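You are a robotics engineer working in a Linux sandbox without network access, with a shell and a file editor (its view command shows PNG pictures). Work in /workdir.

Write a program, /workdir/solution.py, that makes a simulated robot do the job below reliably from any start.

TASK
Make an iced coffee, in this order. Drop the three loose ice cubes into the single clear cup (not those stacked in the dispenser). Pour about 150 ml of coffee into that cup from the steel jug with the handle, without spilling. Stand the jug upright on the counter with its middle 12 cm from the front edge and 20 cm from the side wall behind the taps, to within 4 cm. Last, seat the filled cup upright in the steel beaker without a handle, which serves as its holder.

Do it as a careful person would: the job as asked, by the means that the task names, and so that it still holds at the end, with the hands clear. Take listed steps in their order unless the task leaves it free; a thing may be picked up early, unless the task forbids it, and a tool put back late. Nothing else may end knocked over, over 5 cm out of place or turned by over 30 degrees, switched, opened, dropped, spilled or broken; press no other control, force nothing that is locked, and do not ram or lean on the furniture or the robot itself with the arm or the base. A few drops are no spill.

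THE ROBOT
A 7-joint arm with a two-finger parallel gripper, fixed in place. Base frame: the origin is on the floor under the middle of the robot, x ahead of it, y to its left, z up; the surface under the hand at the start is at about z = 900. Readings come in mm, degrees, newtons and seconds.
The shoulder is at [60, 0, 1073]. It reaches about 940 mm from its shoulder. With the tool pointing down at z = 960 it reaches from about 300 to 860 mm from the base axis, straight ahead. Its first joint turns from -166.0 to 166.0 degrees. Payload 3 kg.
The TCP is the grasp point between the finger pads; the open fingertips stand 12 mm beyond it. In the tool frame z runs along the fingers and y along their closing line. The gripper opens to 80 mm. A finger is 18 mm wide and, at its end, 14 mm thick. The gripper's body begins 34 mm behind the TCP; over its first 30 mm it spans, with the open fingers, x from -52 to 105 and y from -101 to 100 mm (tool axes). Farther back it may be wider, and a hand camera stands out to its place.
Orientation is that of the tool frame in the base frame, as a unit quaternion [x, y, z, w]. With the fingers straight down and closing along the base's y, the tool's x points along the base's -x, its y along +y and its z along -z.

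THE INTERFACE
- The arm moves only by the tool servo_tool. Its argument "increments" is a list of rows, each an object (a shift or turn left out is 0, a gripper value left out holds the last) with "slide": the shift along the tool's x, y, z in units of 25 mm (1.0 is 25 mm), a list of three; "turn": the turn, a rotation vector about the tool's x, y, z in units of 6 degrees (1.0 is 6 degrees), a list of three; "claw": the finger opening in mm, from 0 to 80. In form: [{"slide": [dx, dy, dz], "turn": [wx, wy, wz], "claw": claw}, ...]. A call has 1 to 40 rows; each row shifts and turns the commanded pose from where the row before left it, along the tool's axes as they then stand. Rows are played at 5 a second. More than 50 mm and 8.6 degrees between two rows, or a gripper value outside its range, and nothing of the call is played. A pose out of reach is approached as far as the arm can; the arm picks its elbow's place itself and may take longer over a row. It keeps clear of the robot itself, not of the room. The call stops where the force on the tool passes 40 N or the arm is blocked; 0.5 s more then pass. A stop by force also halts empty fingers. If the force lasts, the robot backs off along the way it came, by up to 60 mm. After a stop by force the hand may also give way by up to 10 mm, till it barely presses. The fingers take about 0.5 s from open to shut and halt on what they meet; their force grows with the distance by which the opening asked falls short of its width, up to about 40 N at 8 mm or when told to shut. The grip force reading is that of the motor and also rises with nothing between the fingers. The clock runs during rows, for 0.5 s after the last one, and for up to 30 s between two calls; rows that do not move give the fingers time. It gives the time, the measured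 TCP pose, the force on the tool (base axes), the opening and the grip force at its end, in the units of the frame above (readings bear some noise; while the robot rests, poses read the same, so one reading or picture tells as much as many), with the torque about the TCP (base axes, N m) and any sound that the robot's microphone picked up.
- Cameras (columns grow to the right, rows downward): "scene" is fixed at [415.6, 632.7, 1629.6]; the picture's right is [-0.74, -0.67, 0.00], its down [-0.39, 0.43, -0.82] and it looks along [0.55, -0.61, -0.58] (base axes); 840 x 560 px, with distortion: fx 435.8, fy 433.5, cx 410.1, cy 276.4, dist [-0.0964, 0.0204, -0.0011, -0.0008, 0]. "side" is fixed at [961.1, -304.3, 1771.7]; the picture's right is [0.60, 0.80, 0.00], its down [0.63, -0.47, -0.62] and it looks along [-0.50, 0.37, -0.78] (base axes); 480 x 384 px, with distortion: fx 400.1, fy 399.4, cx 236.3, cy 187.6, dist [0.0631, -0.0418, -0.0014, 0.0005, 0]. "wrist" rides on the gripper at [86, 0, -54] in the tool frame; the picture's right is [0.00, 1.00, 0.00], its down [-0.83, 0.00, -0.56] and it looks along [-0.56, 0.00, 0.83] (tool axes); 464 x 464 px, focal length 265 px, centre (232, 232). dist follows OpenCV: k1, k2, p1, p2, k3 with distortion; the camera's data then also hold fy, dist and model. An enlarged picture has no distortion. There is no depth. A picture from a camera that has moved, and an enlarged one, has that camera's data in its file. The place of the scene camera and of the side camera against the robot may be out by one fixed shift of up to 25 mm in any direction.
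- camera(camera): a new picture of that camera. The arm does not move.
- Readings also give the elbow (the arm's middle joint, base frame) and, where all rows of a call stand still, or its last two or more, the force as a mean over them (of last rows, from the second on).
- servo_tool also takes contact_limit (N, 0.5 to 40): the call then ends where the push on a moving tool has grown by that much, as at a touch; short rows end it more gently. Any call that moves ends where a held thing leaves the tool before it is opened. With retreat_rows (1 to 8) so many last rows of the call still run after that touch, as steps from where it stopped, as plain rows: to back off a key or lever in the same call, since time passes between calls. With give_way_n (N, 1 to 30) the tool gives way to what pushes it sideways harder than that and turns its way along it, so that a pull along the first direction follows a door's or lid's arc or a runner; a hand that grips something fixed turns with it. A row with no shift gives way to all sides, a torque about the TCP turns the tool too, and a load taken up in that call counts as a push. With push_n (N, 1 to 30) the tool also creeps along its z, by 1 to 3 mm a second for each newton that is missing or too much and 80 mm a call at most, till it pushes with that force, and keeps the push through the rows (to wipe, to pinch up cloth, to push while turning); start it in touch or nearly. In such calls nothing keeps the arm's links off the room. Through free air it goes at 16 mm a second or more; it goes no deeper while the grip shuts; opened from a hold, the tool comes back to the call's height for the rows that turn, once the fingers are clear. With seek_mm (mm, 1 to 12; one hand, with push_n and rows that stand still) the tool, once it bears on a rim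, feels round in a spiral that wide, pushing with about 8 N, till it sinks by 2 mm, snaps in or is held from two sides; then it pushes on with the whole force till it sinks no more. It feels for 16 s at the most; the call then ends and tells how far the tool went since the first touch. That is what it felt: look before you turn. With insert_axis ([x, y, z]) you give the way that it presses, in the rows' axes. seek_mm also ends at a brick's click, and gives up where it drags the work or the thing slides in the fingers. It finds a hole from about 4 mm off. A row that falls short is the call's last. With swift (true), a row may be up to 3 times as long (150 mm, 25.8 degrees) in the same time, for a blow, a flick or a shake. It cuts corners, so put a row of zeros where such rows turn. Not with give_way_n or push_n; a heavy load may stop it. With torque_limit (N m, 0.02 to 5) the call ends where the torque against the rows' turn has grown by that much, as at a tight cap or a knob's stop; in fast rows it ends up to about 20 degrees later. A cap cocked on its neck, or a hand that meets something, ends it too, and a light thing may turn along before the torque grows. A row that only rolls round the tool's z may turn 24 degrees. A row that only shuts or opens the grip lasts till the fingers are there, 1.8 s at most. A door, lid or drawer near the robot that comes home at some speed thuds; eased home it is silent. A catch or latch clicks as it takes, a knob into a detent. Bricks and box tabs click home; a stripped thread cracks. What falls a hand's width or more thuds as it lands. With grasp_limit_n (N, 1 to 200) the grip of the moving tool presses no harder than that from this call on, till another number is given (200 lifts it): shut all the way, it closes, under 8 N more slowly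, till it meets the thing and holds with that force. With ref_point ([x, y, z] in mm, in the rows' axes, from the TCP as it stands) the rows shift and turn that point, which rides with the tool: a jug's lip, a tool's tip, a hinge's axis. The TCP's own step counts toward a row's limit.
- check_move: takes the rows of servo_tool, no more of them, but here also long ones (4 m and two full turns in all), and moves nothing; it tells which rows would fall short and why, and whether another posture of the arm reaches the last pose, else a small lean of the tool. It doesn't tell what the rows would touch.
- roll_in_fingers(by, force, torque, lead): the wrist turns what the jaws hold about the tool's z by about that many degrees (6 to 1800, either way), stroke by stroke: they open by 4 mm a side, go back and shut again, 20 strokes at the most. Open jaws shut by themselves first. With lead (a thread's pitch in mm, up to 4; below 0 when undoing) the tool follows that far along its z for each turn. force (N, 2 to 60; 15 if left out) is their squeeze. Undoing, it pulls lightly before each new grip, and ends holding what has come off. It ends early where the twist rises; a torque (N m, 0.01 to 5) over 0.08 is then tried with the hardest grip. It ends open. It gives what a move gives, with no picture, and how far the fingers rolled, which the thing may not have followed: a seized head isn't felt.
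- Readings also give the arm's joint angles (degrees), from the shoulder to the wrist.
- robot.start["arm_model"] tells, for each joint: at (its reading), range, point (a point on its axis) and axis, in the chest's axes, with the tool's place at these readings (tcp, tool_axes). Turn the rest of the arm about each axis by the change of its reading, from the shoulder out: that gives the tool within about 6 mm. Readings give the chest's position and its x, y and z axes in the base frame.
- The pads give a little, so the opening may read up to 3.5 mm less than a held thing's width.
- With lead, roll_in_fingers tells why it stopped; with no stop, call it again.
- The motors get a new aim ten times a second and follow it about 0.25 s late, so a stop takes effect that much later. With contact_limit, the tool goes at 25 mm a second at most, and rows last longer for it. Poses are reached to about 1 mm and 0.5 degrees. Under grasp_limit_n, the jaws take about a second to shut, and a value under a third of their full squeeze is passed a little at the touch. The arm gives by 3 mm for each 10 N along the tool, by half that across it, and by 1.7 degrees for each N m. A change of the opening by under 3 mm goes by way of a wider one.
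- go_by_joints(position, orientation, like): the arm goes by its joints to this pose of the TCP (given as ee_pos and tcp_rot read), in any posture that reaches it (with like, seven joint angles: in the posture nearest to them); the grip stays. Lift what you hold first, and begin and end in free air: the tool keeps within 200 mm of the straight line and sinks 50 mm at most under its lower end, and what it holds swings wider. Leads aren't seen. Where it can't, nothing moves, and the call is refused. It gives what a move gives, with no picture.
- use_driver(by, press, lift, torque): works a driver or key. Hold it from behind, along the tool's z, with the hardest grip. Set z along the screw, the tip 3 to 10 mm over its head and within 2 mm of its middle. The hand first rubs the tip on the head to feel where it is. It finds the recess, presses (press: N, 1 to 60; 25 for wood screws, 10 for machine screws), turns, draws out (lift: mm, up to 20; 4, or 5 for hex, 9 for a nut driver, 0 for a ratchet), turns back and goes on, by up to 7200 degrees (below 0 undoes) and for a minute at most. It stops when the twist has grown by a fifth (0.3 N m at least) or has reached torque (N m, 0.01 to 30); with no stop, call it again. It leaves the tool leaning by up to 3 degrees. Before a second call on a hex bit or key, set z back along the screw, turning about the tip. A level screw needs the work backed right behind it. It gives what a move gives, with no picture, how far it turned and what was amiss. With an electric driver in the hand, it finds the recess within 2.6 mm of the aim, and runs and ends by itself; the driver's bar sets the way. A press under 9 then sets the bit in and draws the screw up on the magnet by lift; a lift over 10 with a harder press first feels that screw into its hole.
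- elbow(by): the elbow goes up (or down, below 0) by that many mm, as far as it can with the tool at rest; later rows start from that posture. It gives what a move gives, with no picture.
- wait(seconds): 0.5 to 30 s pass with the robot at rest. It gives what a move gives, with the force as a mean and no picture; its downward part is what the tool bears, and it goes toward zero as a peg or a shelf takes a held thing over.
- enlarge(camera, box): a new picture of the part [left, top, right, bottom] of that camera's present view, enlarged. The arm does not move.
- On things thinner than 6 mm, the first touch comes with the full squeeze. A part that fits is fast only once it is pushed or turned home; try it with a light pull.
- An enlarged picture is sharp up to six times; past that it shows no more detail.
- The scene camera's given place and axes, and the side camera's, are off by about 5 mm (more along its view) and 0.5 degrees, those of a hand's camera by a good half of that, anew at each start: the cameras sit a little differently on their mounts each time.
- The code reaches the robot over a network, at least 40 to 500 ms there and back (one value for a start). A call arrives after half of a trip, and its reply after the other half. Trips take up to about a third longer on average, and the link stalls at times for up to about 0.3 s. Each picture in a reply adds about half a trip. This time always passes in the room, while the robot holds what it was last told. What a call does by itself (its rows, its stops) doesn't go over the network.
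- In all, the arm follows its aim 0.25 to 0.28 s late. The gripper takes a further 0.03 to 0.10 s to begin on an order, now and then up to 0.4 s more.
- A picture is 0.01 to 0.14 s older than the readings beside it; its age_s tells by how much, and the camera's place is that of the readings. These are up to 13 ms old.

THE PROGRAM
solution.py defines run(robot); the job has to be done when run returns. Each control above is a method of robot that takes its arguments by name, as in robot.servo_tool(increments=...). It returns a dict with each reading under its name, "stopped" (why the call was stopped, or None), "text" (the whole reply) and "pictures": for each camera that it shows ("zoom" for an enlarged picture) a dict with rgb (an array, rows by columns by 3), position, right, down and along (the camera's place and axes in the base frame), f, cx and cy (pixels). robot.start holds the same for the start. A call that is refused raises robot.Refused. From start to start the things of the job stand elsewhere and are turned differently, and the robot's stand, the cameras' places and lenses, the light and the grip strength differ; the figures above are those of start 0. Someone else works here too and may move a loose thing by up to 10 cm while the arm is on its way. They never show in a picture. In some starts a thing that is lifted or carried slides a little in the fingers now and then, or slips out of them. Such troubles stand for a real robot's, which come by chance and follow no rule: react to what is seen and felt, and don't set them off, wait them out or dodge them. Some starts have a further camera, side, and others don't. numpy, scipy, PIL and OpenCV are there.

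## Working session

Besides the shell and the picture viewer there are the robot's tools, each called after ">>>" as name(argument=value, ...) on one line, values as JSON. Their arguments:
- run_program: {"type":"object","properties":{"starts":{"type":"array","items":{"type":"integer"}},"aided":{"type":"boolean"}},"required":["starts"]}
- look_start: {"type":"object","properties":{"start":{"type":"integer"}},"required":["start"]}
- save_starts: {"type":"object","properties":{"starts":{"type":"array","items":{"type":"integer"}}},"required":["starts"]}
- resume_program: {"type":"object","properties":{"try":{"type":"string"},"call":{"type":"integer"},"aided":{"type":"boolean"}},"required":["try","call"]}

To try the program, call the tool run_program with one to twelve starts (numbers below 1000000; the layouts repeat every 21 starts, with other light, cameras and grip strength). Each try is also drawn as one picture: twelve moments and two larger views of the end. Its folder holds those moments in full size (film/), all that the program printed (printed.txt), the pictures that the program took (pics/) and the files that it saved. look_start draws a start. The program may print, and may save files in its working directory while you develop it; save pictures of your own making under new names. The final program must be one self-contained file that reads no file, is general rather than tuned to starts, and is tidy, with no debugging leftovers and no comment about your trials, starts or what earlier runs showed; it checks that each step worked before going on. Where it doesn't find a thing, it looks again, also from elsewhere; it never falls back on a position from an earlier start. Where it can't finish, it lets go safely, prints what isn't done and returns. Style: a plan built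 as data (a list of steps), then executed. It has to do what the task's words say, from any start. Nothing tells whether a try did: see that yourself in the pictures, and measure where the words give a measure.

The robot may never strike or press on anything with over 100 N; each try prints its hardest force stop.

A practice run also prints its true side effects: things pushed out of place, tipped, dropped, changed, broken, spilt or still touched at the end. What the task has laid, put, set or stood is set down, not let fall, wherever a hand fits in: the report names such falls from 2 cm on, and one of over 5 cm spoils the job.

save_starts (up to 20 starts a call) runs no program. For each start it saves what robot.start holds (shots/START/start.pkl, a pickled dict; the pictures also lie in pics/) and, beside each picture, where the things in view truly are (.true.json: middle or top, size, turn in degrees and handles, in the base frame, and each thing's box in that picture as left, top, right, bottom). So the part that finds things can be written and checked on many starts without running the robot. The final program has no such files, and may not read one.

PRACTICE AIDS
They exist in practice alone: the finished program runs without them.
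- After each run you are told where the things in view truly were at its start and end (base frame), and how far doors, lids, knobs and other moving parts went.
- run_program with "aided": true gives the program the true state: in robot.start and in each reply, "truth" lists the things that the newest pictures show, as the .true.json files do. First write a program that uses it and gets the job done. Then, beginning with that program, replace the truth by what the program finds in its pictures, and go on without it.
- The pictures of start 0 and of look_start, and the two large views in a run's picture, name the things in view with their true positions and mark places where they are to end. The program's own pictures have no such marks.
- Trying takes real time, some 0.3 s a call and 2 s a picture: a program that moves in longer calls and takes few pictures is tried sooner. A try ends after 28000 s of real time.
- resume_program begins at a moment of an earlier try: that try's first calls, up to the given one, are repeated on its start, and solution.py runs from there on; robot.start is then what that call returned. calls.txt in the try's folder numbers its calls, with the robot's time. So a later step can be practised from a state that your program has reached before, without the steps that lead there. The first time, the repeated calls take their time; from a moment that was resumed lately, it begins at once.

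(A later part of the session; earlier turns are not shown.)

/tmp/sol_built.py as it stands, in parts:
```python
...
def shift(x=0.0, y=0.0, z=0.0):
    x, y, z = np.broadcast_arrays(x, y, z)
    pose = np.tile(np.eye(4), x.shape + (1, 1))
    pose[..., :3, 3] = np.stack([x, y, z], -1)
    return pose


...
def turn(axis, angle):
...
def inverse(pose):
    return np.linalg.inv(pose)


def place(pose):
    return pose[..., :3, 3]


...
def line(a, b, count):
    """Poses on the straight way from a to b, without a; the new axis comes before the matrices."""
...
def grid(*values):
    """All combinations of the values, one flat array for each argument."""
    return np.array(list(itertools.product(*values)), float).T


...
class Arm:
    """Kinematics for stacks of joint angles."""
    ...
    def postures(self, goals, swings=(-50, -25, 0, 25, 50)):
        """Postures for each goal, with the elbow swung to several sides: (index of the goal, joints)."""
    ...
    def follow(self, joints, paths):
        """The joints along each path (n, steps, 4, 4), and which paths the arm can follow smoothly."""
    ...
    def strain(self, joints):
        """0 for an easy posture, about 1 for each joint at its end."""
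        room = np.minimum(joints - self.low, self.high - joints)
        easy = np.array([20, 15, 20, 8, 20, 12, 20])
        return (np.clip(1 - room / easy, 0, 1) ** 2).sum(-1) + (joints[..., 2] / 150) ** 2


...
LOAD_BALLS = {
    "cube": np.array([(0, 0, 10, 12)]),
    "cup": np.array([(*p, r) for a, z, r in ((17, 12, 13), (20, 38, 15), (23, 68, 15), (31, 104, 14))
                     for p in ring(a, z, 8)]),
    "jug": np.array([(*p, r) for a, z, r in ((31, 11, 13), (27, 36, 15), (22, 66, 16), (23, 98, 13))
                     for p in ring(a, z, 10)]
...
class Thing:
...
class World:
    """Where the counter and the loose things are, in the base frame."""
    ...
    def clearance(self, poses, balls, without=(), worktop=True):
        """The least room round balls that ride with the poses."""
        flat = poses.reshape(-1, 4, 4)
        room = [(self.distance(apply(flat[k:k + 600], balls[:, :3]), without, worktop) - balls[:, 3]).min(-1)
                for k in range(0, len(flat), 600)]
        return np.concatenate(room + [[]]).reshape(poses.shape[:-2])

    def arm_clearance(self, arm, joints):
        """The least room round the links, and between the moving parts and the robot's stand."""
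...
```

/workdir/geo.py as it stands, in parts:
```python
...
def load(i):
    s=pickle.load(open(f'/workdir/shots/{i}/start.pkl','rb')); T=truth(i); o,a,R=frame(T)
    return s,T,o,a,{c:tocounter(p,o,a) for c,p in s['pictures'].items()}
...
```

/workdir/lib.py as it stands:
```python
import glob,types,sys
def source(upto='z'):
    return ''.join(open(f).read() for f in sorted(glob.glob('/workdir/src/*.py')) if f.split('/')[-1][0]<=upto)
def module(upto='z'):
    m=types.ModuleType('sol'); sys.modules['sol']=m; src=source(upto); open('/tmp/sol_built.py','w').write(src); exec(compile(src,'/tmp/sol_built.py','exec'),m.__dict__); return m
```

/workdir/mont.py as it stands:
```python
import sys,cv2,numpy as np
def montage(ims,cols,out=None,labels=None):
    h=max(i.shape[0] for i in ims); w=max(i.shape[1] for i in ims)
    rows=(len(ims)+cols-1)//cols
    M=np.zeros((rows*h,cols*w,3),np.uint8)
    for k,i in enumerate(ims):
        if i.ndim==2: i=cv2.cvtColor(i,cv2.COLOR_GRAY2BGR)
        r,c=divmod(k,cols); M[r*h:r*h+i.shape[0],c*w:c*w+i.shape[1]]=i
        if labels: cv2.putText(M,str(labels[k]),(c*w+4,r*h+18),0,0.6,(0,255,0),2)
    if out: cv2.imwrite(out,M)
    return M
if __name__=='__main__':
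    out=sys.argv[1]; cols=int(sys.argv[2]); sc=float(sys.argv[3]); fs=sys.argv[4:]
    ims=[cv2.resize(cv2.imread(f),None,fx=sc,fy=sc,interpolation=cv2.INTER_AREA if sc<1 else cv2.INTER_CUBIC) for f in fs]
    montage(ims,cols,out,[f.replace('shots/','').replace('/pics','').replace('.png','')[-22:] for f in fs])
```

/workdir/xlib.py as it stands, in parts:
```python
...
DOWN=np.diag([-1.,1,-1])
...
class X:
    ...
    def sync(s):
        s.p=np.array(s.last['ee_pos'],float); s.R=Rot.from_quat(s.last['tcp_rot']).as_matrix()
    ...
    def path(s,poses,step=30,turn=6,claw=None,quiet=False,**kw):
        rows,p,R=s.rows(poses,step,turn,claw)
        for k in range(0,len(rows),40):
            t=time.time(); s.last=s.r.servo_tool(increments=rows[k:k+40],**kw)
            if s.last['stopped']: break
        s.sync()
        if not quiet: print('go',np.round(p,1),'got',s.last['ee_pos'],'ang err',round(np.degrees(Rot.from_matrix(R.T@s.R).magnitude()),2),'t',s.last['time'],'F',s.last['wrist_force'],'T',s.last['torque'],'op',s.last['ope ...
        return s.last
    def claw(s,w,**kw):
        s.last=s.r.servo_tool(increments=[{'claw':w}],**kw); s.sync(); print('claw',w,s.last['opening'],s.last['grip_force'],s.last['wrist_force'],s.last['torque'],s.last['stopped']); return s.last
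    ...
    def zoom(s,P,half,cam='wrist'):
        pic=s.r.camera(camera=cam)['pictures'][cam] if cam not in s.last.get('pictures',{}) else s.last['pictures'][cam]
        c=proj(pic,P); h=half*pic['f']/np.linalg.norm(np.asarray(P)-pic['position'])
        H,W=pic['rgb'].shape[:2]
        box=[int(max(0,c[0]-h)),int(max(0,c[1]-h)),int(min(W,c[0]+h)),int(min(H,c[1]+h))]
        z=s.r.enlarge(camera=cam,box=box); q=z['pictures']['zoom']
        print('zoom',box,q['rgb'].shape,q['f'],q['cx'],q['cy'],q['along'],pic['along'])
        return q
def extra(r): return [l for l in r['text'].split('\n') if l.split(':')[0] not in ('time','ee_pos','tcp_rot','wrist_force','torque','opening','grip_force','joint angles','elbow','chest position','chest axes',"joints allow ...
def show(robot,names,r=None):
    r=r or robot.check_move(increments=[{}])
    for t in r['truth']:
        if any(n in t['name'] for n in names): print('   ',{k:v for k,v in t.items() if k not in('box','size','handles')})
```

View /workdir/v/a.png

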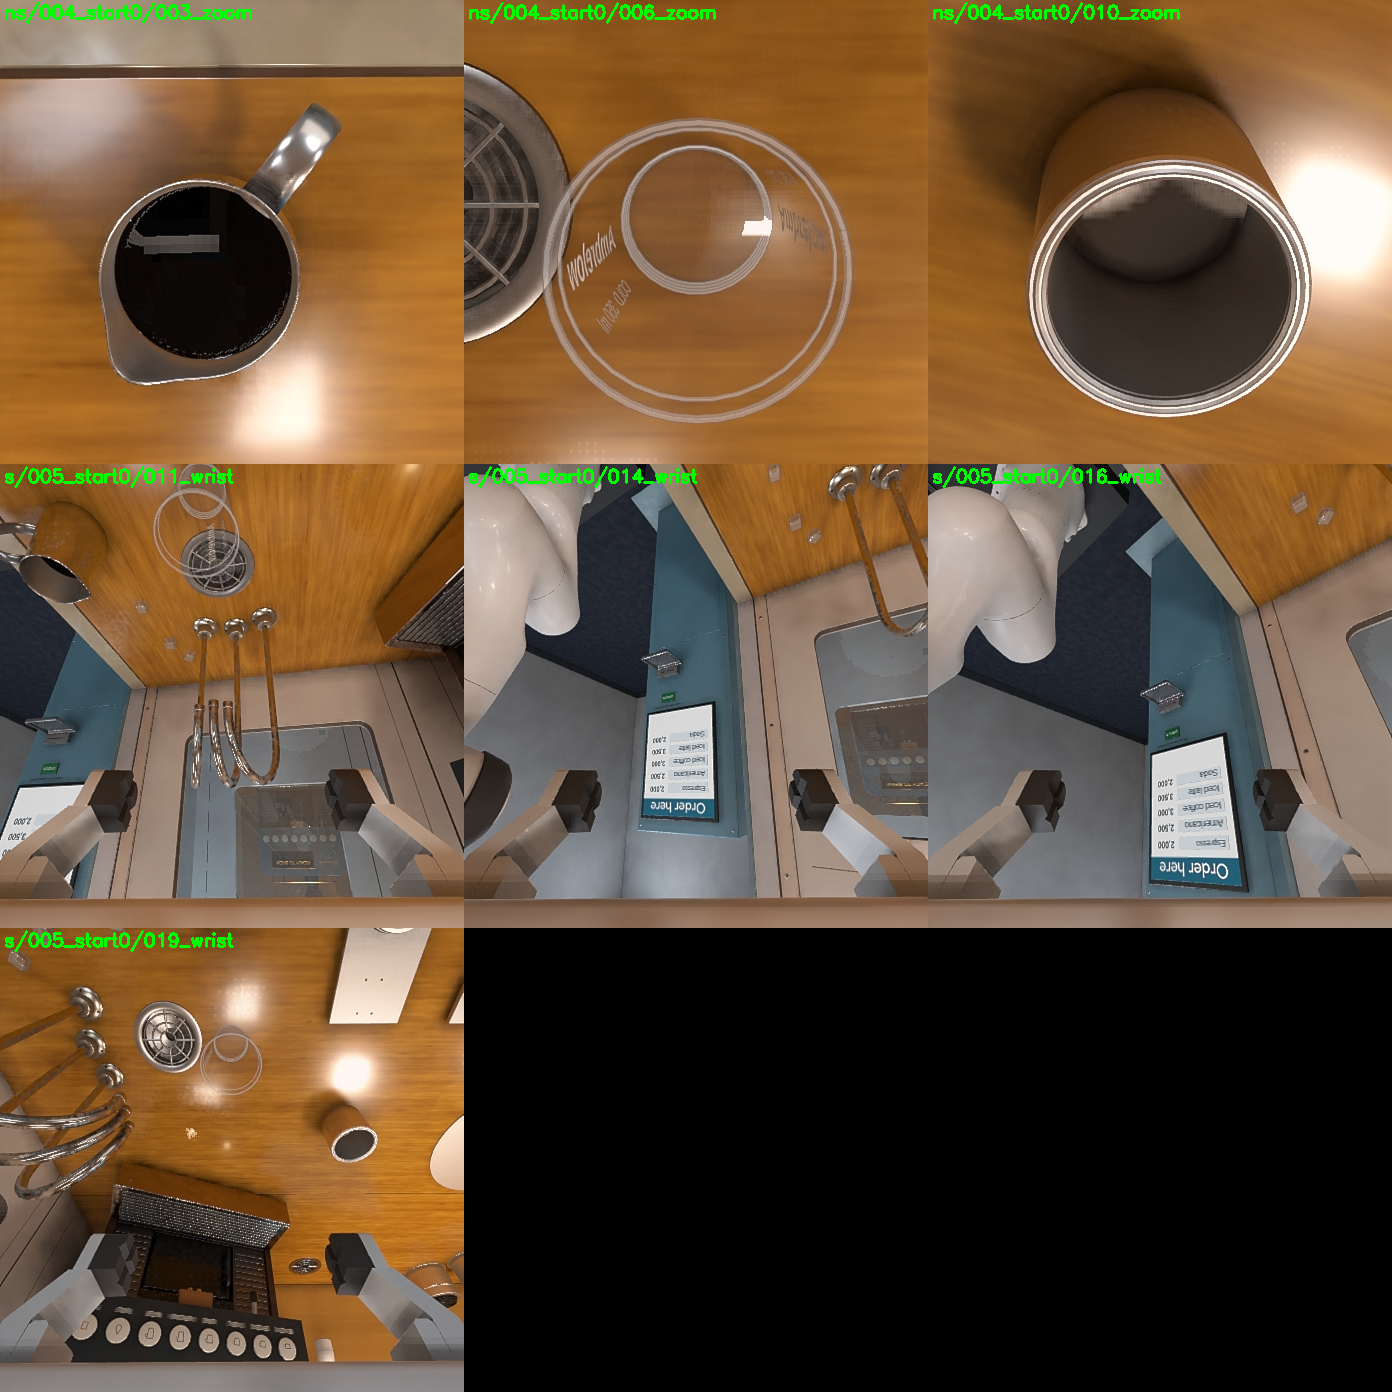

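```bash
cd /workdir; cat > solution.py <<'E'
import sys; sys.path.insert(0,'/workdir')
from xlib import *
import lib; S=lib.module()
def run(robot):
    x=X(robot); robot.camera(camera='scene')
    def go(T,**k):
        x.path([(t[:3,3],t[:3,:3]) for t in T.reshape(-1,4,4)],quiet=True,**k)
        if x.last['stopped']: raise SystemExit(x.last['stopped'])
    def jug():
        r=robot.camera(camera='scene'); return [t for t in r['truth'] if 'jug' in t['name']][0]
    def rep(tag):
        r=robot.wait(seconds=2); t=jug(); print(tag,r['mean force'],r['torque'],r['opening'],t['centre'],t['yaw'],t['tilt'],t.get('handles'))
    for (gx,gz,lean) in [(-66,86,30),(-74,72,45),(-58,92,15)]:
        t=jug(); a=np.radians(t['yaw']); J=S.shift(t['centre'][0]-19*np.cos(a),t['centre'][1]-19*np.sin(a),900)@S.turn('z',t['yaw']+180)
        G=S.shift(gx,0,gz)@S.turn('y',-lean)@S.DOWN
        print('GRIP',gx,gz,lean)
        go(S.shift(z=120)@J@G,claw=45); go(J@G@S.shift(z=-50)); go(J@G,step=10,contact_limit=6); x.claw(0,grasp_limit_n=200)
        go(S.shift(z=15)@J@G,step=5); rep('15')
        t=jug()
        if t['tilt']<12:
            go(S.shift(z=100)@J@G,step=10); rep('100'); robot.wait(seconds=10); rep('100 later'); x.zoom(S.place(S.shift(z=160)@J),120,'scene'); robot.camera(camera='wrist')
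            go(S.shift(z=100)@J@G@S.turn('y',25),step=10,turn=3); rep('25')
            go(S.shift(z=100)@J@G,step=10,turn=3); rep('0')
        go(S.shift(z=1)@J@G,step=6); x.claw(45); go(J@G@S.shift(z=-50)); rep('down')
E
```

```text
(no output)
```

>>> resume_program(try="007_start0", call=54, aided=true)

```text
start 0: the program ran to its end; ended at 211 s after 88 calls; force stops 0; side effects: none; picture: runs/010_start0/film.png
truly, at the start (base frame, mm): ice cube middle [441.0, -262.0, 909.0], turned 87.0 degrees; plastic cup middle [589.0, 3.0, 959.0], turned 107.0 degrees; ice cube middle [469.0, -312.0, 909.0], turned 47.0 degrees; ice cube middle [427.0, -156.0, 909.0], turned -98.0 degrees; steel milk jug middle [378.0, -7.0, 955.0], turned 142.0 degrees; right counter corner top [410.0, -130.0, 900.0], turned -90.0 degrees; steel beaker middle [757.0, 245.0, 944.0], turned 81.0 degrees
truly, at the end (base frame, mm): ice cube middle [572.0, 11.0, 922.0], turned 64.0 degrees; plastic cup middle [588.0, 3.0, 959.0], turned 108.0 degrees; ice cube middle [586.0, -11.0, 922.0], turned -20.0 degrees; ice cube middle [599.0, 13.0, 921.0], turned -107.0 degrees; steel milk jug middle [376.0, -6.0, 955.0], turned 142.0 degrees; right counter corner top [410.0, -130.0, 900.0], turned -90.0 degrees; steel beaker middle [757.0, 245.0, 944.0], turned 81.0 degrees; right pick-up tray middle [427.0, 226.0, 916.0], slid to 0.0 (shut 0.0, open 135.0); middle pick-up tray middle [427.0, 429.0, 916.0], slid to 0.0 (shut 0.0, open 135.0)
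truly, parts that move: right pick-up tray slides from 0 (shut) to 135 (open) mm: 0 at the start, 0 to 0 on the way, 0 at the end; middle pick-up tray slides from 0 (shut) to 135 (open) mm: 0 at the start, 0 to 0 on the way, 0 at the end
3] [0.0, 0.01, -0.01] None
15 [-0.14, 0.13, 0.08] [-0.01, -0.03, 0.0] 0.0 [378.0, -7.0, 955.0] 142.0 0 [[330.0, 31.0, 970.0]]
100 [-0.06, 0.02, 0.02] [0.02, 0.01, -0.01] 0.0 [378.0, -7.0, 955.0] 142.0 0 [[330.0, 31.0, 970.0]]
100 later [-0.18, -0.1, -0.17] [-0.02, 0.02, 0.01] 0.0 [378.0, -7.0, 955.0] 142.0 0 [[330.0, 31.0, 970.0]]
zoom [626, 335, 747, 455] (564, 840, 3) 1845.0 -819.1 -257.0 [ 0.547  -0.6075 -0.576 ] [ 0.547  -0.6075 -0.576 ]
25 [0.02, -0.21, -0.03] [0.03, 0.0, -0.01] 0.0 [378.0, -7.0, 955.0] 142.0 0 [[330.0, 31.0, 970.0]]
0 [-0.21, -0.04, -0.05] [-0.03, -0.02, 0.0] 0.0 [378.0, -7.0, 955.0] 142.0 0 [[330.0, 31.0, 970.0]]
claw 45 44.6 0.1 [0.4, 0.4, -0.1] [0.01, 0.0, 0.0] None
down [0.15, -0.26, 0.07] [0.02, 0.02, 0.0] 44.6 [378.0, -7.0, 955.0] 142.0 0 [[330.0, 31.0, 970.0]]
GRIP -74 72 45
claw 0 0.0 31.3 [0.4, -0.1, -0.3] [0.0, 0.0, -0.01] None
15 [0.09, 0.03, -0.02] [-0.01, -0.03, 0.0] 0.0 [378.0, -7.0, 955.0] 142.0 0 [[330.0, 31.0, 970.0]]
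100 [0.09, -0.18, 0.08] [-0.01, 0.0, 0.03] 0.0 [378.0, -7.0, 955.0] 142.0 0 [[330.0, 31.0, 970.0]]
100 later [0.2, -0.02, 0.02] [-0.03, 0.0, -0.01] 0.0 [378.0, -7.0, 955.0] 142.0 0 [[330.0, 31.0, 970.0]]
zoom [626, 335, 747, 455] (564, 840, 3) 1845.0 -819.1 -257.0 [ 0.547  -0.6075 -0.576 ] [ 0.547  -0.6075 -0.576 ]
25 [0.08, 0.05, 0.05] [0.01, 0.01, -0.02] 0.0 [378.0, -7.0, 955.0] 142.0 0 [[330.0, 31.0, 970.0]]
0 [0.0, 0.08, 0.05] [0.01, 0.02, 0.0] 0.0 [378.0, -7.0, 955.0] 142.0 0 [[330.0, 31.0, 970.0]]
claw 45 44.4 0.0 [-0.8, 0.2, 0.0] [0.01, 0.01, 0.01] None
down [-0.05, 0.01, -0.02] [0.01, -0.03, -0.03] 44.4 [378.0, -7.0, 955.0] 142.0 0 [[330.0, 31.0, 970.0]]
GRIP -58 92 15
claw 0 15.1 40.2 [0.1, 0.2, -0.1] [-0.01, 0.01, 0.02] None
15 [-0.04, -0.12, -4.54] [0.17, 0.2, 0.0] 15.1 [377.0, -6.0, 971.0] 142.0 0 [[329.0, 31.0, 986.0]]
100 [0.01, -0.1, -4.7] [0.15, 0.18, 0.0] 15.1 [376.0, -6.0, 1056.0] 142.0 0 [[328.0, 31.0, 1071.0]]
100 later [0.1, 0.06, -4.52] [0.14, 0.2, -0.02] 15.1 [376.0, -6.0, 1056.0] 142.0 0 [[328.0, 31.0, 1071.0]]
zoom [626, 335, 747, 455] (564, 840, 3) 1845.0 -819.1 -257.0 [ 0.547  -0.6075 -0.576 ] [ 0.547  -0.6075 -0.576 ]
25 [0.02, 0.02, -4.46] [0.06, 0.12, 0.02] 15.1 [363.0, 6.0, 1044.0] 142.0 25 [[325.0, 36.0, 1083.0]]
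0 [-0.13, -0.08, -4.44] [0.17, 0.2, -0.01] 15.1 [377.0, -6.0, 1056.0] 142.0 1 [[329.0, 31.0, 1072.0]]
claw 45 44.9 0.0 [0.6, 0.2, 1.1] [0.03, 0.02, -0.01] None
down [0.04, -0.03, 0.03] [-0.01, -0.01, 0.04] 44.9 [376.0, -6.0, 955.0] 142.0 0 [[328.0, 32.0, 970.0]]
```

```bash
cd /workdir; sed -n '55,75p' runs/010*/calls.txt | cut -c1-260; python3 mont.py v/a.png 3 0.55 runs/010*/pics/*zoom.png runs/010*/pics/*[1-9]_wrist.png; ls runs/010*/pics | tr '\n' ' '
```

```text
55 75.2 s camera
56 75.3 s camera
57 79.3 s servo_tool
58 80.8 s servo_tool
59 81.6 s servo_tool
60 82.6 s servo_tool
61 83.4 s servo_tool
62 86.0 s wait
63 86.0 s camera
64 86.1 s camera
65 88.0 s servo_tool
66 90.5 s wait
67 90.6 s camera
68 101.2 s wait
69 103.8 s wait
70 103.8 s camera
71 103.9 s camera
72 104.1 s enlarge
73 104.2 s camera
74 106.6 s servo_tool
75 109.2 s wait
068_scene.json 068_scene.png 069_scene.json 069_scene.png 078_scene.json 078_scene.png 079_scene.json 079_scene.png 082_scene.json 082_scene.png 086_scene.json 086_scene.png 087_scene.json 087_scene.png 088_zoom.json 088_zoom.png 089_wrist.json 089_wrist.png 092_scene.json 092_scene.png 095_scene.json 095_scene.png 101_scene.json 101_scene.png 102_scene.json 102_scene.png 110_scene.json 110_scene.png 111_scene.json 111_scene.png 114_scene.json 114_scene.png 118_scene.json 118_scene.png 119_scene.json 119_scene.png 120_zoom.json 120_zoom.png 121_wrist.json 121_wrist.png 124_scene.json 124_scene.png 127_scene.json 127_scene.png 132_scene.json 132_scene.png 133_scene.json 133_scene.png 141_scene.json 141_scene.png 142_scene.json 142_scene.png 145_scene.json 145_scene.png 149_scene.json 149_scene.png 150_scene.json 150_scene.png 151_zoom.json 151_zoom.png 152_wrist.json 152_wrist.png 155_scene.json 155_scene.png 158_scene.json 158_scene.png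 163_scene.json 163_scene.png 
```

View /workdir/v/a.png

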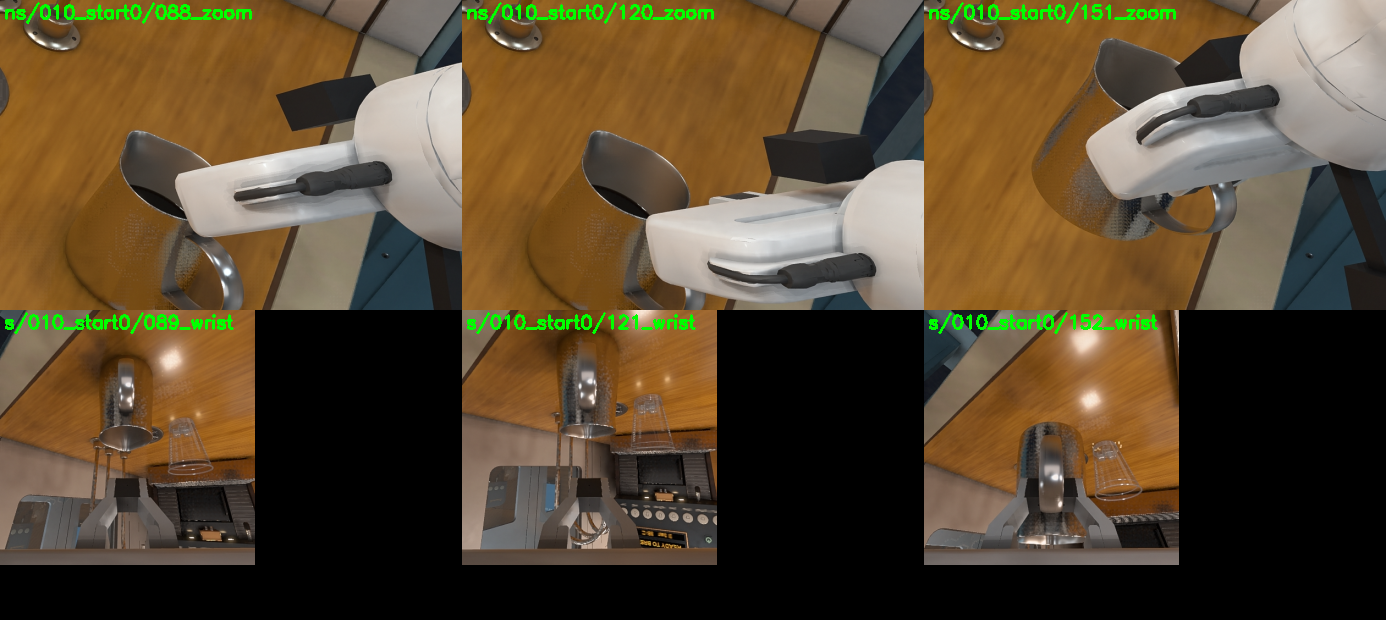

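```bash
cd /workdir; cat > solution.py <<'E'
import sys; sys.path.insert(0,'/workdir')
from xlib import *
import lib; S=lib.module()
def run(robot):
    x=X(robot); robot.camera(camera='scene')
    arm=S.Arm(pickle.load(open('/workdir/shots/0/start.pkl','rb')))
    cup=S.Thing('cup',S.shift(588,3,900)); w=S.World(S.shift(250,-440,900),[cup,S.Thing('beaker',S.shift(757,245,900))])
    def go(T,**k):
        x.path([(t[:3,3],t[:3,:3]) for t in T.reshape(-1,4,4)],quiet=True,**k)
        e=np.linalg.norm(x.p-T.reshape(-1,4,4)[-1,:3,3])
        if e>3 or extra(x.last): print('ERR',e,extra(x.last),x.last['joint angles'])
        if x.last['stopped']: raise SystemExit(x.last['stopped'])
    J=S.shift(393,-18.7,900)@S.turn('z',-38)
    G=S.shift(-66,0,86)@S.turn('y',-30)@S.DOWN
    go(S.shift(z=120)@J@G,claw=45); go(J@G@S.shift(z=-50))
    G=S.shift(-58,0,92)@S.turn('y',-15)@S.DOWN
    go(S.shift(z=120)@J@G,claw=45); go(J@G@S.shift(z=-50))
    print('tare',robot.wait(seconds=4)['mean force'])
    go(J@G,step=10,contact_limit=6); x.claw(0,grasp_limit_n=200)
    go(S.shift(z=150)@J@G,step=10); r=robot.wait(seconds=8); print(r['mean force'],r['torque']); w0=r['mean force'][2]
    def pp(az,th,h,back): return cup.pose@S.turn('z',az)@S.shift(-back,0,118+h)@S.turn('y',th)@S.shift(-42.5,0,-110)
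    hh=lambda th:10+30/np.tan(np.radians(th))
    best=[]
    for az in range(-180,180,15):
        K=[S.shift(z=150)@J,pp(az,0,140,70),pp(az,20,80,30),pp(az,40,hh(40),14),pp(az,80,hh(80),14)]
        P=np.concatenate([S.line(a,b,12) for a,b in zip(K[:-1],K[1:])])
        Q,ok=arm.follow(np.array(r['joint angles']),(P@G)[None])
        if ok[0]:
            c=(w.arm_clearance(arm,Q[0]).min(),w.clearance(P@G,S.HAND_BALLS,[cup]).min(),w.clearance(P,S.LOAD_BALLS['jug'],[cup]).min()); best.append((min(c)-30*arm.strain(Q[0]).max(),az,P))
    c,az,P=max(best,key=lambda b:b[0]); print('az',az,c)
    go(P[:12]@G,step=15,turn=4); go(P[12:36]@G,step=8,turn=2); C=np.array([588,3,1018.]); show(robot,['jug'])
    for th in range(42,84,2):
        go(pp(az,th,hh(th),14)@G,step=8,turn=1); r0=robot.wait(seconds=1); r=robot.wait(seconds=3); print(th,round(r0['mean force'][2]-w0,2),round(r['mean force'][2]-w0,2),r['torque'],extra(r)[1:],r['opening'])
        if th%6==0: x.zoom(C,110,'scene')
        if r['mean force'][2]-w0>1.42: break
    show(robot,['jug'],robot.camera(camera='wrist'))
    go(pp(az,40,hh(40),14)@G,step=8,turn=3);go(pp(az,20,80,30)@G,step=8,turn=3); go(pp(az,0,140,70)@G,step=10,turn=3); r=robot.wait(seconds=8); print(r['mean force'][2]-w0); show(robot,['jug','cup','ice'],robot.camera(camera='scene')); x.zoom(C-[0,0,50],80,'scene'); x.zoom(C-[0,0,50],80,'side')
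    go(S.shift(z=150)@J@G,step=15); go(S.shift(z=10)@J@G,step=15); go(S.shift(z=-5)@J@G,step=3,contact_limit=3)
E
```

```text
(no output)
```

>>> resume_program(try="007_start0", call=54, aided=true)

```text
start 0: the program crashed; ended at 230 s after 81 calls; force stops 0; side effects: milk jug is still touched; picture: runs/011_start0/film.png
truly, at the start (base frame, mm): ice cube middle [441.0, -262.0, 909.0], turned 87.0 degrees; plastic cup middle [589.0, 3.0, 959.0], turned 107.0 degrees; ice cube middle [469.0, -312.0, 909.0], turned 47.0 degrees; ice cube middle [427.0, -156.0, 909.0], turned -98.0 degrees; steel milk jug middle [378.0, -7.0, 955.0], turned 142.0 degrees; right counter corner top [410.0, -130.0, 900.0], turned -90.0 degrees; steel beaker middle [757.0, 245.0, 944.0], turned 81.0 degrees
truly, at the end (base frame, mm): plastic cup middle [588.0, 3.0, 959.0], turned 108.0 degrees; steel milk jug middle [377.0, -6.0, 956.0], turned 142.0 degrees; right counter corner top [410.0, -130.0, 900.0], turned -90.0 degrees; steel beaker middle [757.0, 245.0, 944.0], turned 81.0 degrees; right pick-up tray middle [427.0, 226.0, 916.0], slid to 0.0 (shut 0.0, open 135.0); middle pick-up tray middle [427.0, 429.0, 916.0], slid to 0.0 (shut 0.0, open 135.0)
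truly, parts that move: right pick-up tray slides from 0 (shut) to 135 (open) mm: 0 at the start, 0 to 0 on the way, 0 at the end; middle pick-up tray slides from 0 (shut) to 135 (open) mm: 0 at the start, 0 to 0 on the way, 0 at the end
.0]}
42 0.13 0.1 [0.02, 0.02, -0.01] [] 14.9
zoom [510, 308, 617, 415] (564, 840, 3) 2189.5 -370.6 -160.7 [ 0.547  -0.6075 -0.576 ] [ 0.547  -0.6075 -0.576 ]
44 -0.13 -0.03 [0.03, 0.02, -0.02] [] 14.9
46 -0.05 -0.06 [0.0, 0.01, -0.01] [] 14.9
48 0.09 0.11 [0.01, -0.03, 0.01] [] 14.9
zoom [510, 308, 617, 415] (564, 840, 3) 2189.5 -370.6 -160.7 [ 0.547  -0.6075 -0.576 ] [ 0.547  -0.6075 -0.576 ]
50 0.14 0.04 [0.0, -0.05, 0.0] [] 14.9
52 0.07 0.05 [-0.02, -0.02, -0.04] [] 14.9
54 0.24 0.05 [-0.02, -0.02, 0.01] [] 14.9
zoom [510, 308, 617, 415] (564, 840, 3) 2189.5 -370.6 -160.7 [ 0.547  -0.6075 -0.576 ] [ 0.547  -0.6075 -0.576 ]
56 0.32 0.36 [-0.04, -0.02, -0.02] [] 14.9
58 0.32 0.57 [0.0, -0.05, 0.03] [] 14.9
60 0.67 0.72 [0.0, -0.06, 0.02] [] 14.9
zoom [510, 308, 617, 415] (564, 840, 3) 2189.5 -370.6 -160.7 [ 0.547  -0.6075 -0.576 ] [ 0.547  -0.6075 -0.576 ]
62 0.75 0.8 [0.01, -0.07, -0.03] [] 14.9
64 0.97 1.09 [0.01, -0.06, 0.0] [] 14.9
66 1.15 1.27 [-0.01, -0.08, -0.01] [] 14.9
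zoom [510, 308, 617, 415] (564, 840, 3) 2189.5 -370.6 -160.7 [ 0.547  -0.6075 -0.576 ] [ 0.547  -0.6075 -0.576 ]
68 1.34 1.35 [0.03, -0.08, 0.02] [] 14.9
70 1.49 1.52 [-0.01, -0.06, 0.0] [] 14.9
    {'name': 'steel milk jug', 'centre': [500.0, 3.0, 1080.0], 'yaw': -180.0, 'tilt': 71, 'foot_top_z': [1002.0, 1157.0]}
1.5100000000000002
    {'name': 'ice cube', 'centre': [579.0, 20.0, 958.0], 'yaw': 21.0, 'tilt': 172, 'foot_top_z': [947.0, 970.0]}
    {'name': 'plastic cup', 'centre': [588.0, 3.0, 959.0], 'yaw': 108.0, 'tilt': 0, 'foot_top_z': [900.0, 1018.0]}
    {'name': 'ice cube', 'centre': [589.0, -18.0, 958.0], 'yaw': -1.0, 'tilt': 171, 'foot_top_z': [947.0, 970.0]}
    {'name': 'ice cube', 'centre': [607.0, 6.0, 957.0], 'yaw': -78.0, 'tilt': 87, 'foot_top_z': [947.0, 968.0]}
    {'name': 'steel milk jug', 'centre': [454.0, 2.0, 1103.0], 'yaw': 180.0, 'tilt': 1, 'foot_top_z': [1047.0, 1158.0]}
zoom [521, 342, 596, 417] (564, 840, 3) 3111.3 -663.4 -475.9 [ 0.547  -0.6075 -0.576 ] [ 0.547  -0.6075 -0.576 ]
zoom [211, 206, 279, 274] (384, 480, 3) 2259.4 190.8 -103.9 [-0.4981  0.3736 -0.7825] [-0.4981  0.3736 -0.7825]
ERR 5.771344214129997 ["stopped in row 5: the force on the tool changed by as much as was asked; the commanded pose now lies on the row's line, as far along as the tool got"] [59.0, -76.3, -52.4, 171.1, -66.4, 82.0, 92.1]
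stopped in row 5: the force on the tool changed by as much as was asked; the commanded pose now lies on the row's line, as far along as the tool got
```

```bash
cd /workdir; head -8 runs/011*/printed.txt | cut -c1-400; python3 mont.py v/a.png 3 0.55 runs/011*/pics/*zoom.png runs/011*/pics/*[0-9]_wrist.png; ls runs/011*/pics | tr '\n' ' '
```

```text
ERR 3.1779822626830034 [] [76.2, -83.6, -39.2, 155.8, -55.3, 104.6, 94.9]
tare [-0.09, -0.03, -0.07]
claw 0 14.9 39.8 [-0.3, 0.6, -0.5] [-0.06, -0.06, 0.03] None
[-0.11, -0.13, -4.57] [0.11, 0.18, -0.01]
az 0 -19.794742484868696
    {'name': 'steel milk jug', 'centre': [490.0, 4.0, 1063.0], 'yaw': -179.0, 'tilt': 41, 'foot_top_z': [980.0, 1145.0]}
42 0.13 0.1 [0.02, 0.02, -0.01] [] 14.9
zoom [510, 308, 617, 415] (564, 840, 3) 2189.5 -370.6 -160.7 [ 0.547  -0.6075 -0.576 ] [ 0.547  -0.6075 -0.576 ]
068_scene.json 068_scene.png 090_scene.json 090_scene.png 091_zoom.json 091_zoom.png 103_scene.json 103_scene.png 104_zoom.json 104_zoom.png 116_scene.json 116_scene.png 117_zoom.json 117_zoom.png 129_scene.json 129_scene.png 130_zoom.json 130_zoom.png 141_scene.json 141_scene.png 142_zoom.json 142_zoom.png 150_wrist.json 150_wrist.png 156_scene.json 156_scene.png 157_scene.json 157_scene.png 158_zoom.json 158_zoom.png 159_side.json 159_side.png 160_zoom.json 160_zoom.png 
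```

View /workdir/v/a.png

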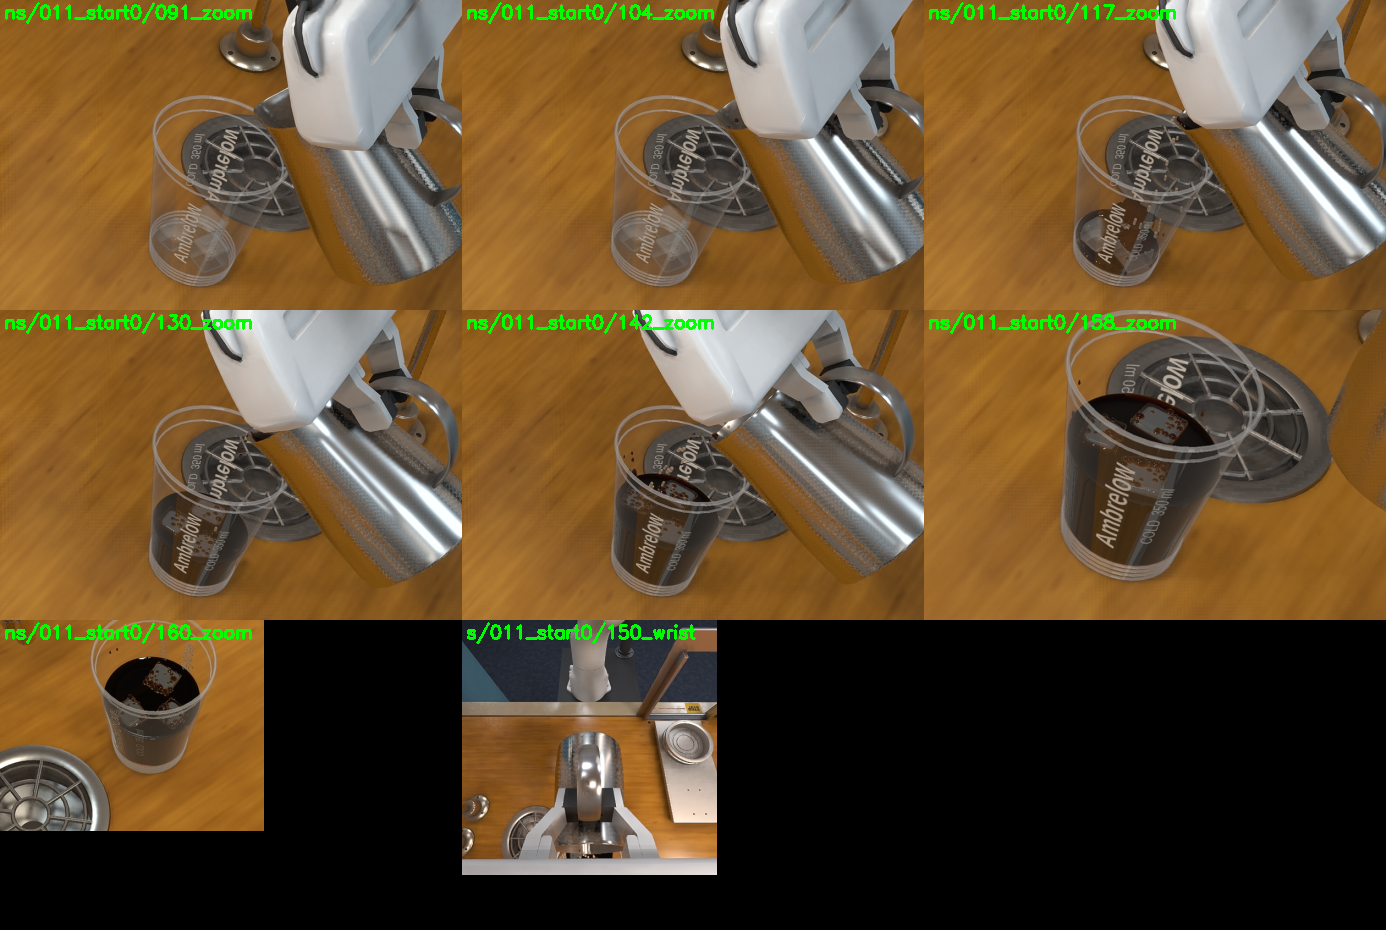

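```bash
cd /workdir; tail -2 runs/011*/calls.txt; cat > solution.py <<'E'
import sys; sys.path.insert(0,'/workdir')
from xlib import *
import lib; S=lib.module()
def run(robot):
    x=X(robot); robot.camera(camera='scene')
    arm=S.Arm(pickle.load(open('/workdir/shots/0/start.pkl','rb')))
    cup=S.Thing('cup',S.shift(588,3,900)); bk=S.Thing('beaker',S.shift(757,245,900)); w=S.World(S.shift(250,-440,900),[cup,bk,S.Thing('jug',S.shift(393,-18.7,900)@S.turn('z',-38))])
    def go(T,ok=False,**k):
        x.path([(t[:3,3],t[:3,:3]) for t in T.reshape(-1,4,4)],quiet=True,**k)
        e=np.linalg.norm(x.p-T.reshape(-1,4,4)[-1,:3,3])
        if e>3 or extra(x.last): print('ERR',e,[s[:60] for s in extra(x.last)],x.last['joint angles'])
        if x.last['stopped'] and not ok: raise SystemExit(x.last['stopped'])
    def now():
        T=np.eye(4); T[:3,:3]=x.R; T[:3,3]=x.p; return T
    def rep(tag):
        r=robot.wait(seconds=2); T=robot.camera(camera='scene')['truth']; print(tag,r['mean force'],r['torque'],r['opening'],r['grip_force'],[(t['centre'],t['yaw'],t['tilt']) for t in T if 'cup' in t['name'] or 'beaker' in t['name']])
    x.claw(40); go(S.shift(z=100)@now())
    for lean,target in ((0,cup),(35,bk)):
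        az,fl=S.grid(range(0,360,15),(0,180))
        G=S.turn('z',az)@S.shift(0,40.6,104)@S.turn('x',-6.6)@S.turn('y',-lean)@S.DOWN@S.turn('z',fl)
        i,q=arm.postures(cup.pose@G@S.shift(z=-60))
        K=[cup.pose@G[i]@S.shift(z=-60),cup.pose@G[i],S.shift(z=110)@cup.pose@G[i],S.shift(z=110)@target.pose@G[i],S.shift(z=9)@target.pose@G[i]]
        P=np.concatenate([S.line(a,b,6) for a,b in zip(K[:-1],K[1:])],1); Q,ok=arm.follow(q,P)
        sc=np.where(ok,np.minimum(np.minimum(w.arm_clearance(arm,Q).min(1),w.clearance(P,S.HAND_BALLS,[cup,bk]).min(1)),40)-30*arm.strain(Q).max(1),-999); k=sc.argmax(); print('lean',lean,az[i[k]],fl[i[k]],sc[k],q[k].round())
        G=G[i[k]]; T=S.shift(z=60)@cup.pose@G@S.shift(z=-60)
        x.last=robot.go_by_joints(position=list(T[:3,3]),orientation=list(Rot.from_matrix(T[:3,:3]).as_quat()),like=list(q[k])); x.sync(); print(x.last['joint angles'])
        go(cup.pose@G@S.shift(z=-60),claw=26); robot.camera(camera='wrist'); go(cup.pose@G,step=10,contact_limit=3); x.claw(10);rep('10'); x.claw(0,grasp_limit_n=30); rep('shut')
        go(S.shift(z=110)@cup.pose@G,step=8); rep('up'); robot.camera(camera='wrist'); x.zoom([588,3,1090],100,'scene')
        go(S.shift(z=110)@target.pose@G,step=15); rep('over'); robot.camera(camera='wrist')
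        go(S.shift(z=30)@target.pose@G,step=10,contact_limit=3,ok=True); rep('low')
        go(S.shift(z=-3)@target.pose@G,step=3,contact_limit=3,ok=True); rep('down'); print(S.place(now()@S.inverse(G)))
        x.claw(10); x.claw(26); go(now()@S.shift(z=-60),step=10); rep('left'); x.zoom(S.place(target.pose)+[0,0,60],100,'scene'); robot.camera(camera='wrist'); go(S.shift(z=60)@now())
E
```

```text
134 227.9 s servo_tool
135 229.6 s servo_tool
```

>>> resume_program(try="011_start0", call=135, aided=true)

```text
start 0: the program ran to its end; ended at 323 s after 73 calls; force stops 0; side effects: none; picture: runs/012_start0/film.png
truly, at the start (base frame, mm): ice cube middle [441.0, -262.0, 909.0], turned 87.0 degrees; plastic cup middle [589.0, 3.0, 959.0], turned 107.0 degrees; ice cube middle [469.0, -312.0, 909.0], turned 47.0 degrees; ice cube middle [427.0, -156.0, 909.0], turned -98.0 degrees; steel milk jug middle [378.0, -7.0, 955.0], turned 142.0 degrees; right counter corner top [410.0, -130.0, 900.0], turned -90.0 degrees; steel beaker middle [757.0, 245.0, 944.0], turned 81.0 degrees
truly, at the end (base frame, mm): ice cube middle [748.0, 235.0, 982.0], turned 61.0 degrees; plastic cup middle [759.0, 244.0, 983.0], turned 109.0 degrees; ice cube middle [778.0, 241.0, 982.0], turned 90.0 degrees; ice cube middle [755.0, 261.0, 981.0], turned 73.0 degrees; steel milk jug middle [377.0, -5.0, 955.0], turned 142.0 degrees; right counter corner top [410.0, -130.0, 900.0], turned -90.0 degrees; steel beaker middle [759.0, 244.0, 944.0], turned 83.0 degrees; ristretto key middle [1024.0, 104.0, 1254.0], slid to -0.0 (shut 0.0, open 2.0); espresso key middle [1007.0, 57.0, 1254.0], slid to -0.0 (shut 0.0, open 2.0); double key middle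 [990.0, 10.0, 1254.0], slid to -0.0 (shut 0.0, open 2.0); standby key middle [1010.0, 66.0, 1325.0], slid to -0.0 (shut 0.0, open 2.0); right pick-up tray middle [427.0, 226.0, 916.0], slid to 0.0 (shut 0.0, open 135.0); lungo key middle [972.0, -37.0, 1254.0], slid to -0.0 (shut 0.0, open 2.0); middle pick-up tray middle [427.0, 429.0, 916.0], slid to 0.0 (shut 0.0, open 135.0); americano key middle [955.0, -84.0, 1254.0], slid to -0.0 (shut 0.0, open 2.0)
truly, parts that move: right pick-up tray slides from 0 (shut) to 135 (open) mm: 0 at the start, 0 to 0 on the way, 0 at the end; middle pick-up tray slides from 0 (shut) to 135 (open) mm: 0 at the start, 0 to 0 on the way, 0 at the end; hot water key slides from 0 (shut) to 2 (open) mm: -0 at the start, -0 to -0 on the way, -0 at the end; americano key slides from 0 (shut) to 2 (open) mm: -0 at the start, -0 to -0 on the way, -0 at the end; rinse key slides from 0 (shut) to 2 (open) mm: -0 at the start, -0 to -0 on the way, -0 at the end; lungo key slides from 0 (shut) to 2 (open) mm: -0 at the start, -0 to -0 on the way, -0 at the end; stop key slides from 0 (shut) to 2 (open) mm: -0 at the start, -0 to -0 on the way, -0 at the end; double key slides from 0 (shut) to 2 (open) mm: -0 at the start, -0 to -0 on the way, -0 at the end
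r [-0.04, -0.05, -2.02] [-0.02, -0.07, -0.04] 2.3 39.8 [([589.0, 3.0, 1068.0], 109.0, 1), ([757.0, 245.0, 944.0], 81.0, 0)]
low [0.25, 0.14, -1.91] [-0.01, -0.07, 0.0] 2.3 40.5 [([588.0, 4.0, 989.0], 109.0, 1), ([757.0, 245.0, 944.0], 81.0, 0)]
ERR 4.836320915737548 ['stopped in row 12: the force on the tool changed by as much '] [4.6, 11.1, -4.7, 112.8, 1.3, 62.9, 89.4]
down [0.07, 0.11, -1.93] [0.02, -0.05, -0.04] 2.3 40.1 [([589.0, 3.0, 959.0], 109.0, 1), ([757.0, 245.0, 944.0], 81.0, 0)]
[588.72086504   3.00003963 901.84923941]
claw 10 9.2 0.2 [0.6, 0.0, -0.4] [0.02, -0.04, 0.01] None
claw 26 26.3 0.1 [0.5, -0.1, -0.5] [0.0, -0.02, -0.02] None
left [-0.03, -0.27, 0.09] [-0.01, 0.01, 0.03] 26.3 0.0 [([590.0, 3.0, 959.0], 109.0, 0), ([757.0, 245.0, 944.0], 81.0, 0)]
zoom [511, 336, 604, 429] (564, 840, 3) 2500.8 -447.1 -346.7 [ 0.547  -0.6075 -0.576 ] [ 0.547  -0.6075 -0.576 ]
lean 35 315.0 0.0 39.77518213554254 [  6.  -5.   7. 132. -46.  48.  87.]
[12.1, -8.6, 2.5, 127.6, -40.9, 54.6, 79.9]
claw 10 10.1 0.0 [-0.3, -0.1, -0.2] [0.0, -0.01, 0.03] None
10 [-0.13, 0.06, 0.11] [-0.03, -0.01, 0.0] 10.1 0.1 [([590.0, 3.0, 959.0], 109.0, 0), ([757.0, 245.0, 944.0], 81.0, 0)]
claw 0 3.0 40.0 [0.2, -0.3, 1.0] [-0.13, -0.05, 0.01] None
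shut [-0.14, -0.84, 0.98] [-0.16, -0.04, -0.02] 3.0 39.8 [([590.0, 2.0, 960.0], 111.0, 1), ([757.0, 245.0, 944.0], 81.0, 0)]
up [0.06, -0.07, -1.92] [0.05, -0.03, 0.0] 2.3 40.4 [([590.0, 2.0, 1069.0], 111.0, 3), ([757.0, 245.0, 944.0], 81.0, 0)]
zoom [520, 282, 623, 385] (564, 840, 3) 2296.2 -450.3 -30.1 [ 0.547  -0.6075 -0.576 ] [ 0.547  -0.6075 -0.576 ]
over [0.08, -0.12, -1.83] [0.02, -0.04, -0.04] 2.5 39.8 [([760.0, 247.0, 1069.0], 111.0, 2), ([757.0, 245.0, 944.0], 81.0, 0)]
low [-0.34, 0.05, -1.94] [0.08, 0.02, -0.04] 2.6 40.4 [([759.0, 245.0, 990.0], 111.0, 2), ([758.0, 245.0, 944.0], 81.0, 0)]
ERR 28.027584791993 ['stopped in row 4: the force on the tool changed by as much a'] [24.6, 43.6, 5.7, 64.8, -41.7, 72.2, 85.2]
down [-0.07, 0.41, -0.9] [-0.01, -0.01, -0.01] 2.5 40.1 [([759.0, 244.0, 985.0], 111.0, 2), ([759.0, 244.0, 944.0], 83.0, 0)]
[757.24123824 243.37853285 925.1287635 ]
claw 10 10.2 0.0 [-0.1, 0.6, 0.0] [0.02, 0.03, 0.0] None
claw 26 26.3 0.1 [-0.3, 0.2, 0.9] [0.02, 0.0, -0.02] None
left [0.0, -0.04, 0.13] [0.02, 0.01, 0.0] 26.3 0.0 [([759.0, 244.0, 983.0], 109.0, 2), ([759.0, 244.0, 944.0], 83.0, 0)]
zoom [361, 358, 464, 461] (564, 840, 3) 2296.2 406.4 -434.2 [ 0.547  -0.6075 -0.576 ] [ 0.547  -0.6075 -0.576 ]
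```

```bash
cd /workdir; head -12 runs/012*/printed.txt | cut -c1-260; python3 mont.py v/a.png 4 0.5 runs/012*/pics/*zoom.png; python3 mont.py v/b.png 4 0.8 runs/012*/pics/*[0-9]_wrist.png; ls runs/012*/pics/*wrist.png | tr '\n' ' '
```

```text
claw 40 39.9 0.1 [-0.1, -0.6, -0.2] [-0.01, 0.03, 0.01] None
ERR 3.3511192160232435 [] [63.7, -77.1, -38.2, 160.5, -51.8, 92.6, 88.9]
lean 0 270.0 0.0 39.99999998407161 [  0.   9.  -0. 107.   0.  71.  90.]
[10.9, 7.3, -11.2, 100.4, 1.3, 79.2, 89.2]
claw 10 9.6 0.1 [-0.5, 0.7, 0.9] [-0.01, 0.02, -0.02] None
10 [0.11, 0.06, -0.05] [-0.03, 0.0, -0.01] 9.6 0.1 [([588.0, 3.0, 959.0], 108.0, 0), ([757.0, 245.0, 944.0], 81.0, 0)]
claw 0 2.3 39.7 [-1.2, 0.1, 1.1] [0.02, 0.09, -0.06] None
shut [-0.3, 0.62, 0.94] [0.02, 0.11, -0.03] 2.3 39.6 [([587.0, 2.0, 959.0], 109.0, 1), ([757.0, 245.0, 944.0], 81.0, 0)]
up [0.05, 0.19, -1.85] [-0.04, -0.08, 0.03] 2.3 40.0 [([588.0, 3.0, 1065.0], 109.0, 2), ([757.0, 245.0, 944.0], 81.0, 0)]
zoom [520, 282, 623, 385] (564, 840, 3) 2296.2 -450.3 -30.1 [ 0.547  -0.6075 -0.576 ] [ 0.547  -0.6075 -0.576 ]
over [-0.04, -0.05, -2.02] [-0.02, -0.07, -0.04] 2.3 39.8 [([589.0, 3.0, 1068.0], 109.0, 1), ([757.0, 245.0, 944.0], 81.0, 0)]
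low [0.25, 0.14, -1.91] [-0.01, -0.07, 0.0] 2.3 40.5 [([588.0, 4.0, 989.0], 109.0, 1), ([757.0, 245.0, 944.0], 81.0, 0)]
runs/012_start0/pics/172_wrist.png runs/012_start0/pics/184_wrist.png runs/012_start0/pics/190_wrist.png runs/012_start0/pics/204_wrist.png runs/012_start0/pics/208_wrist.png runs/012_start0/pics/219_wrist.png runs/012_start0/pics/225_wrist.png runs/012_start0/pics/239_wrist.png 
```

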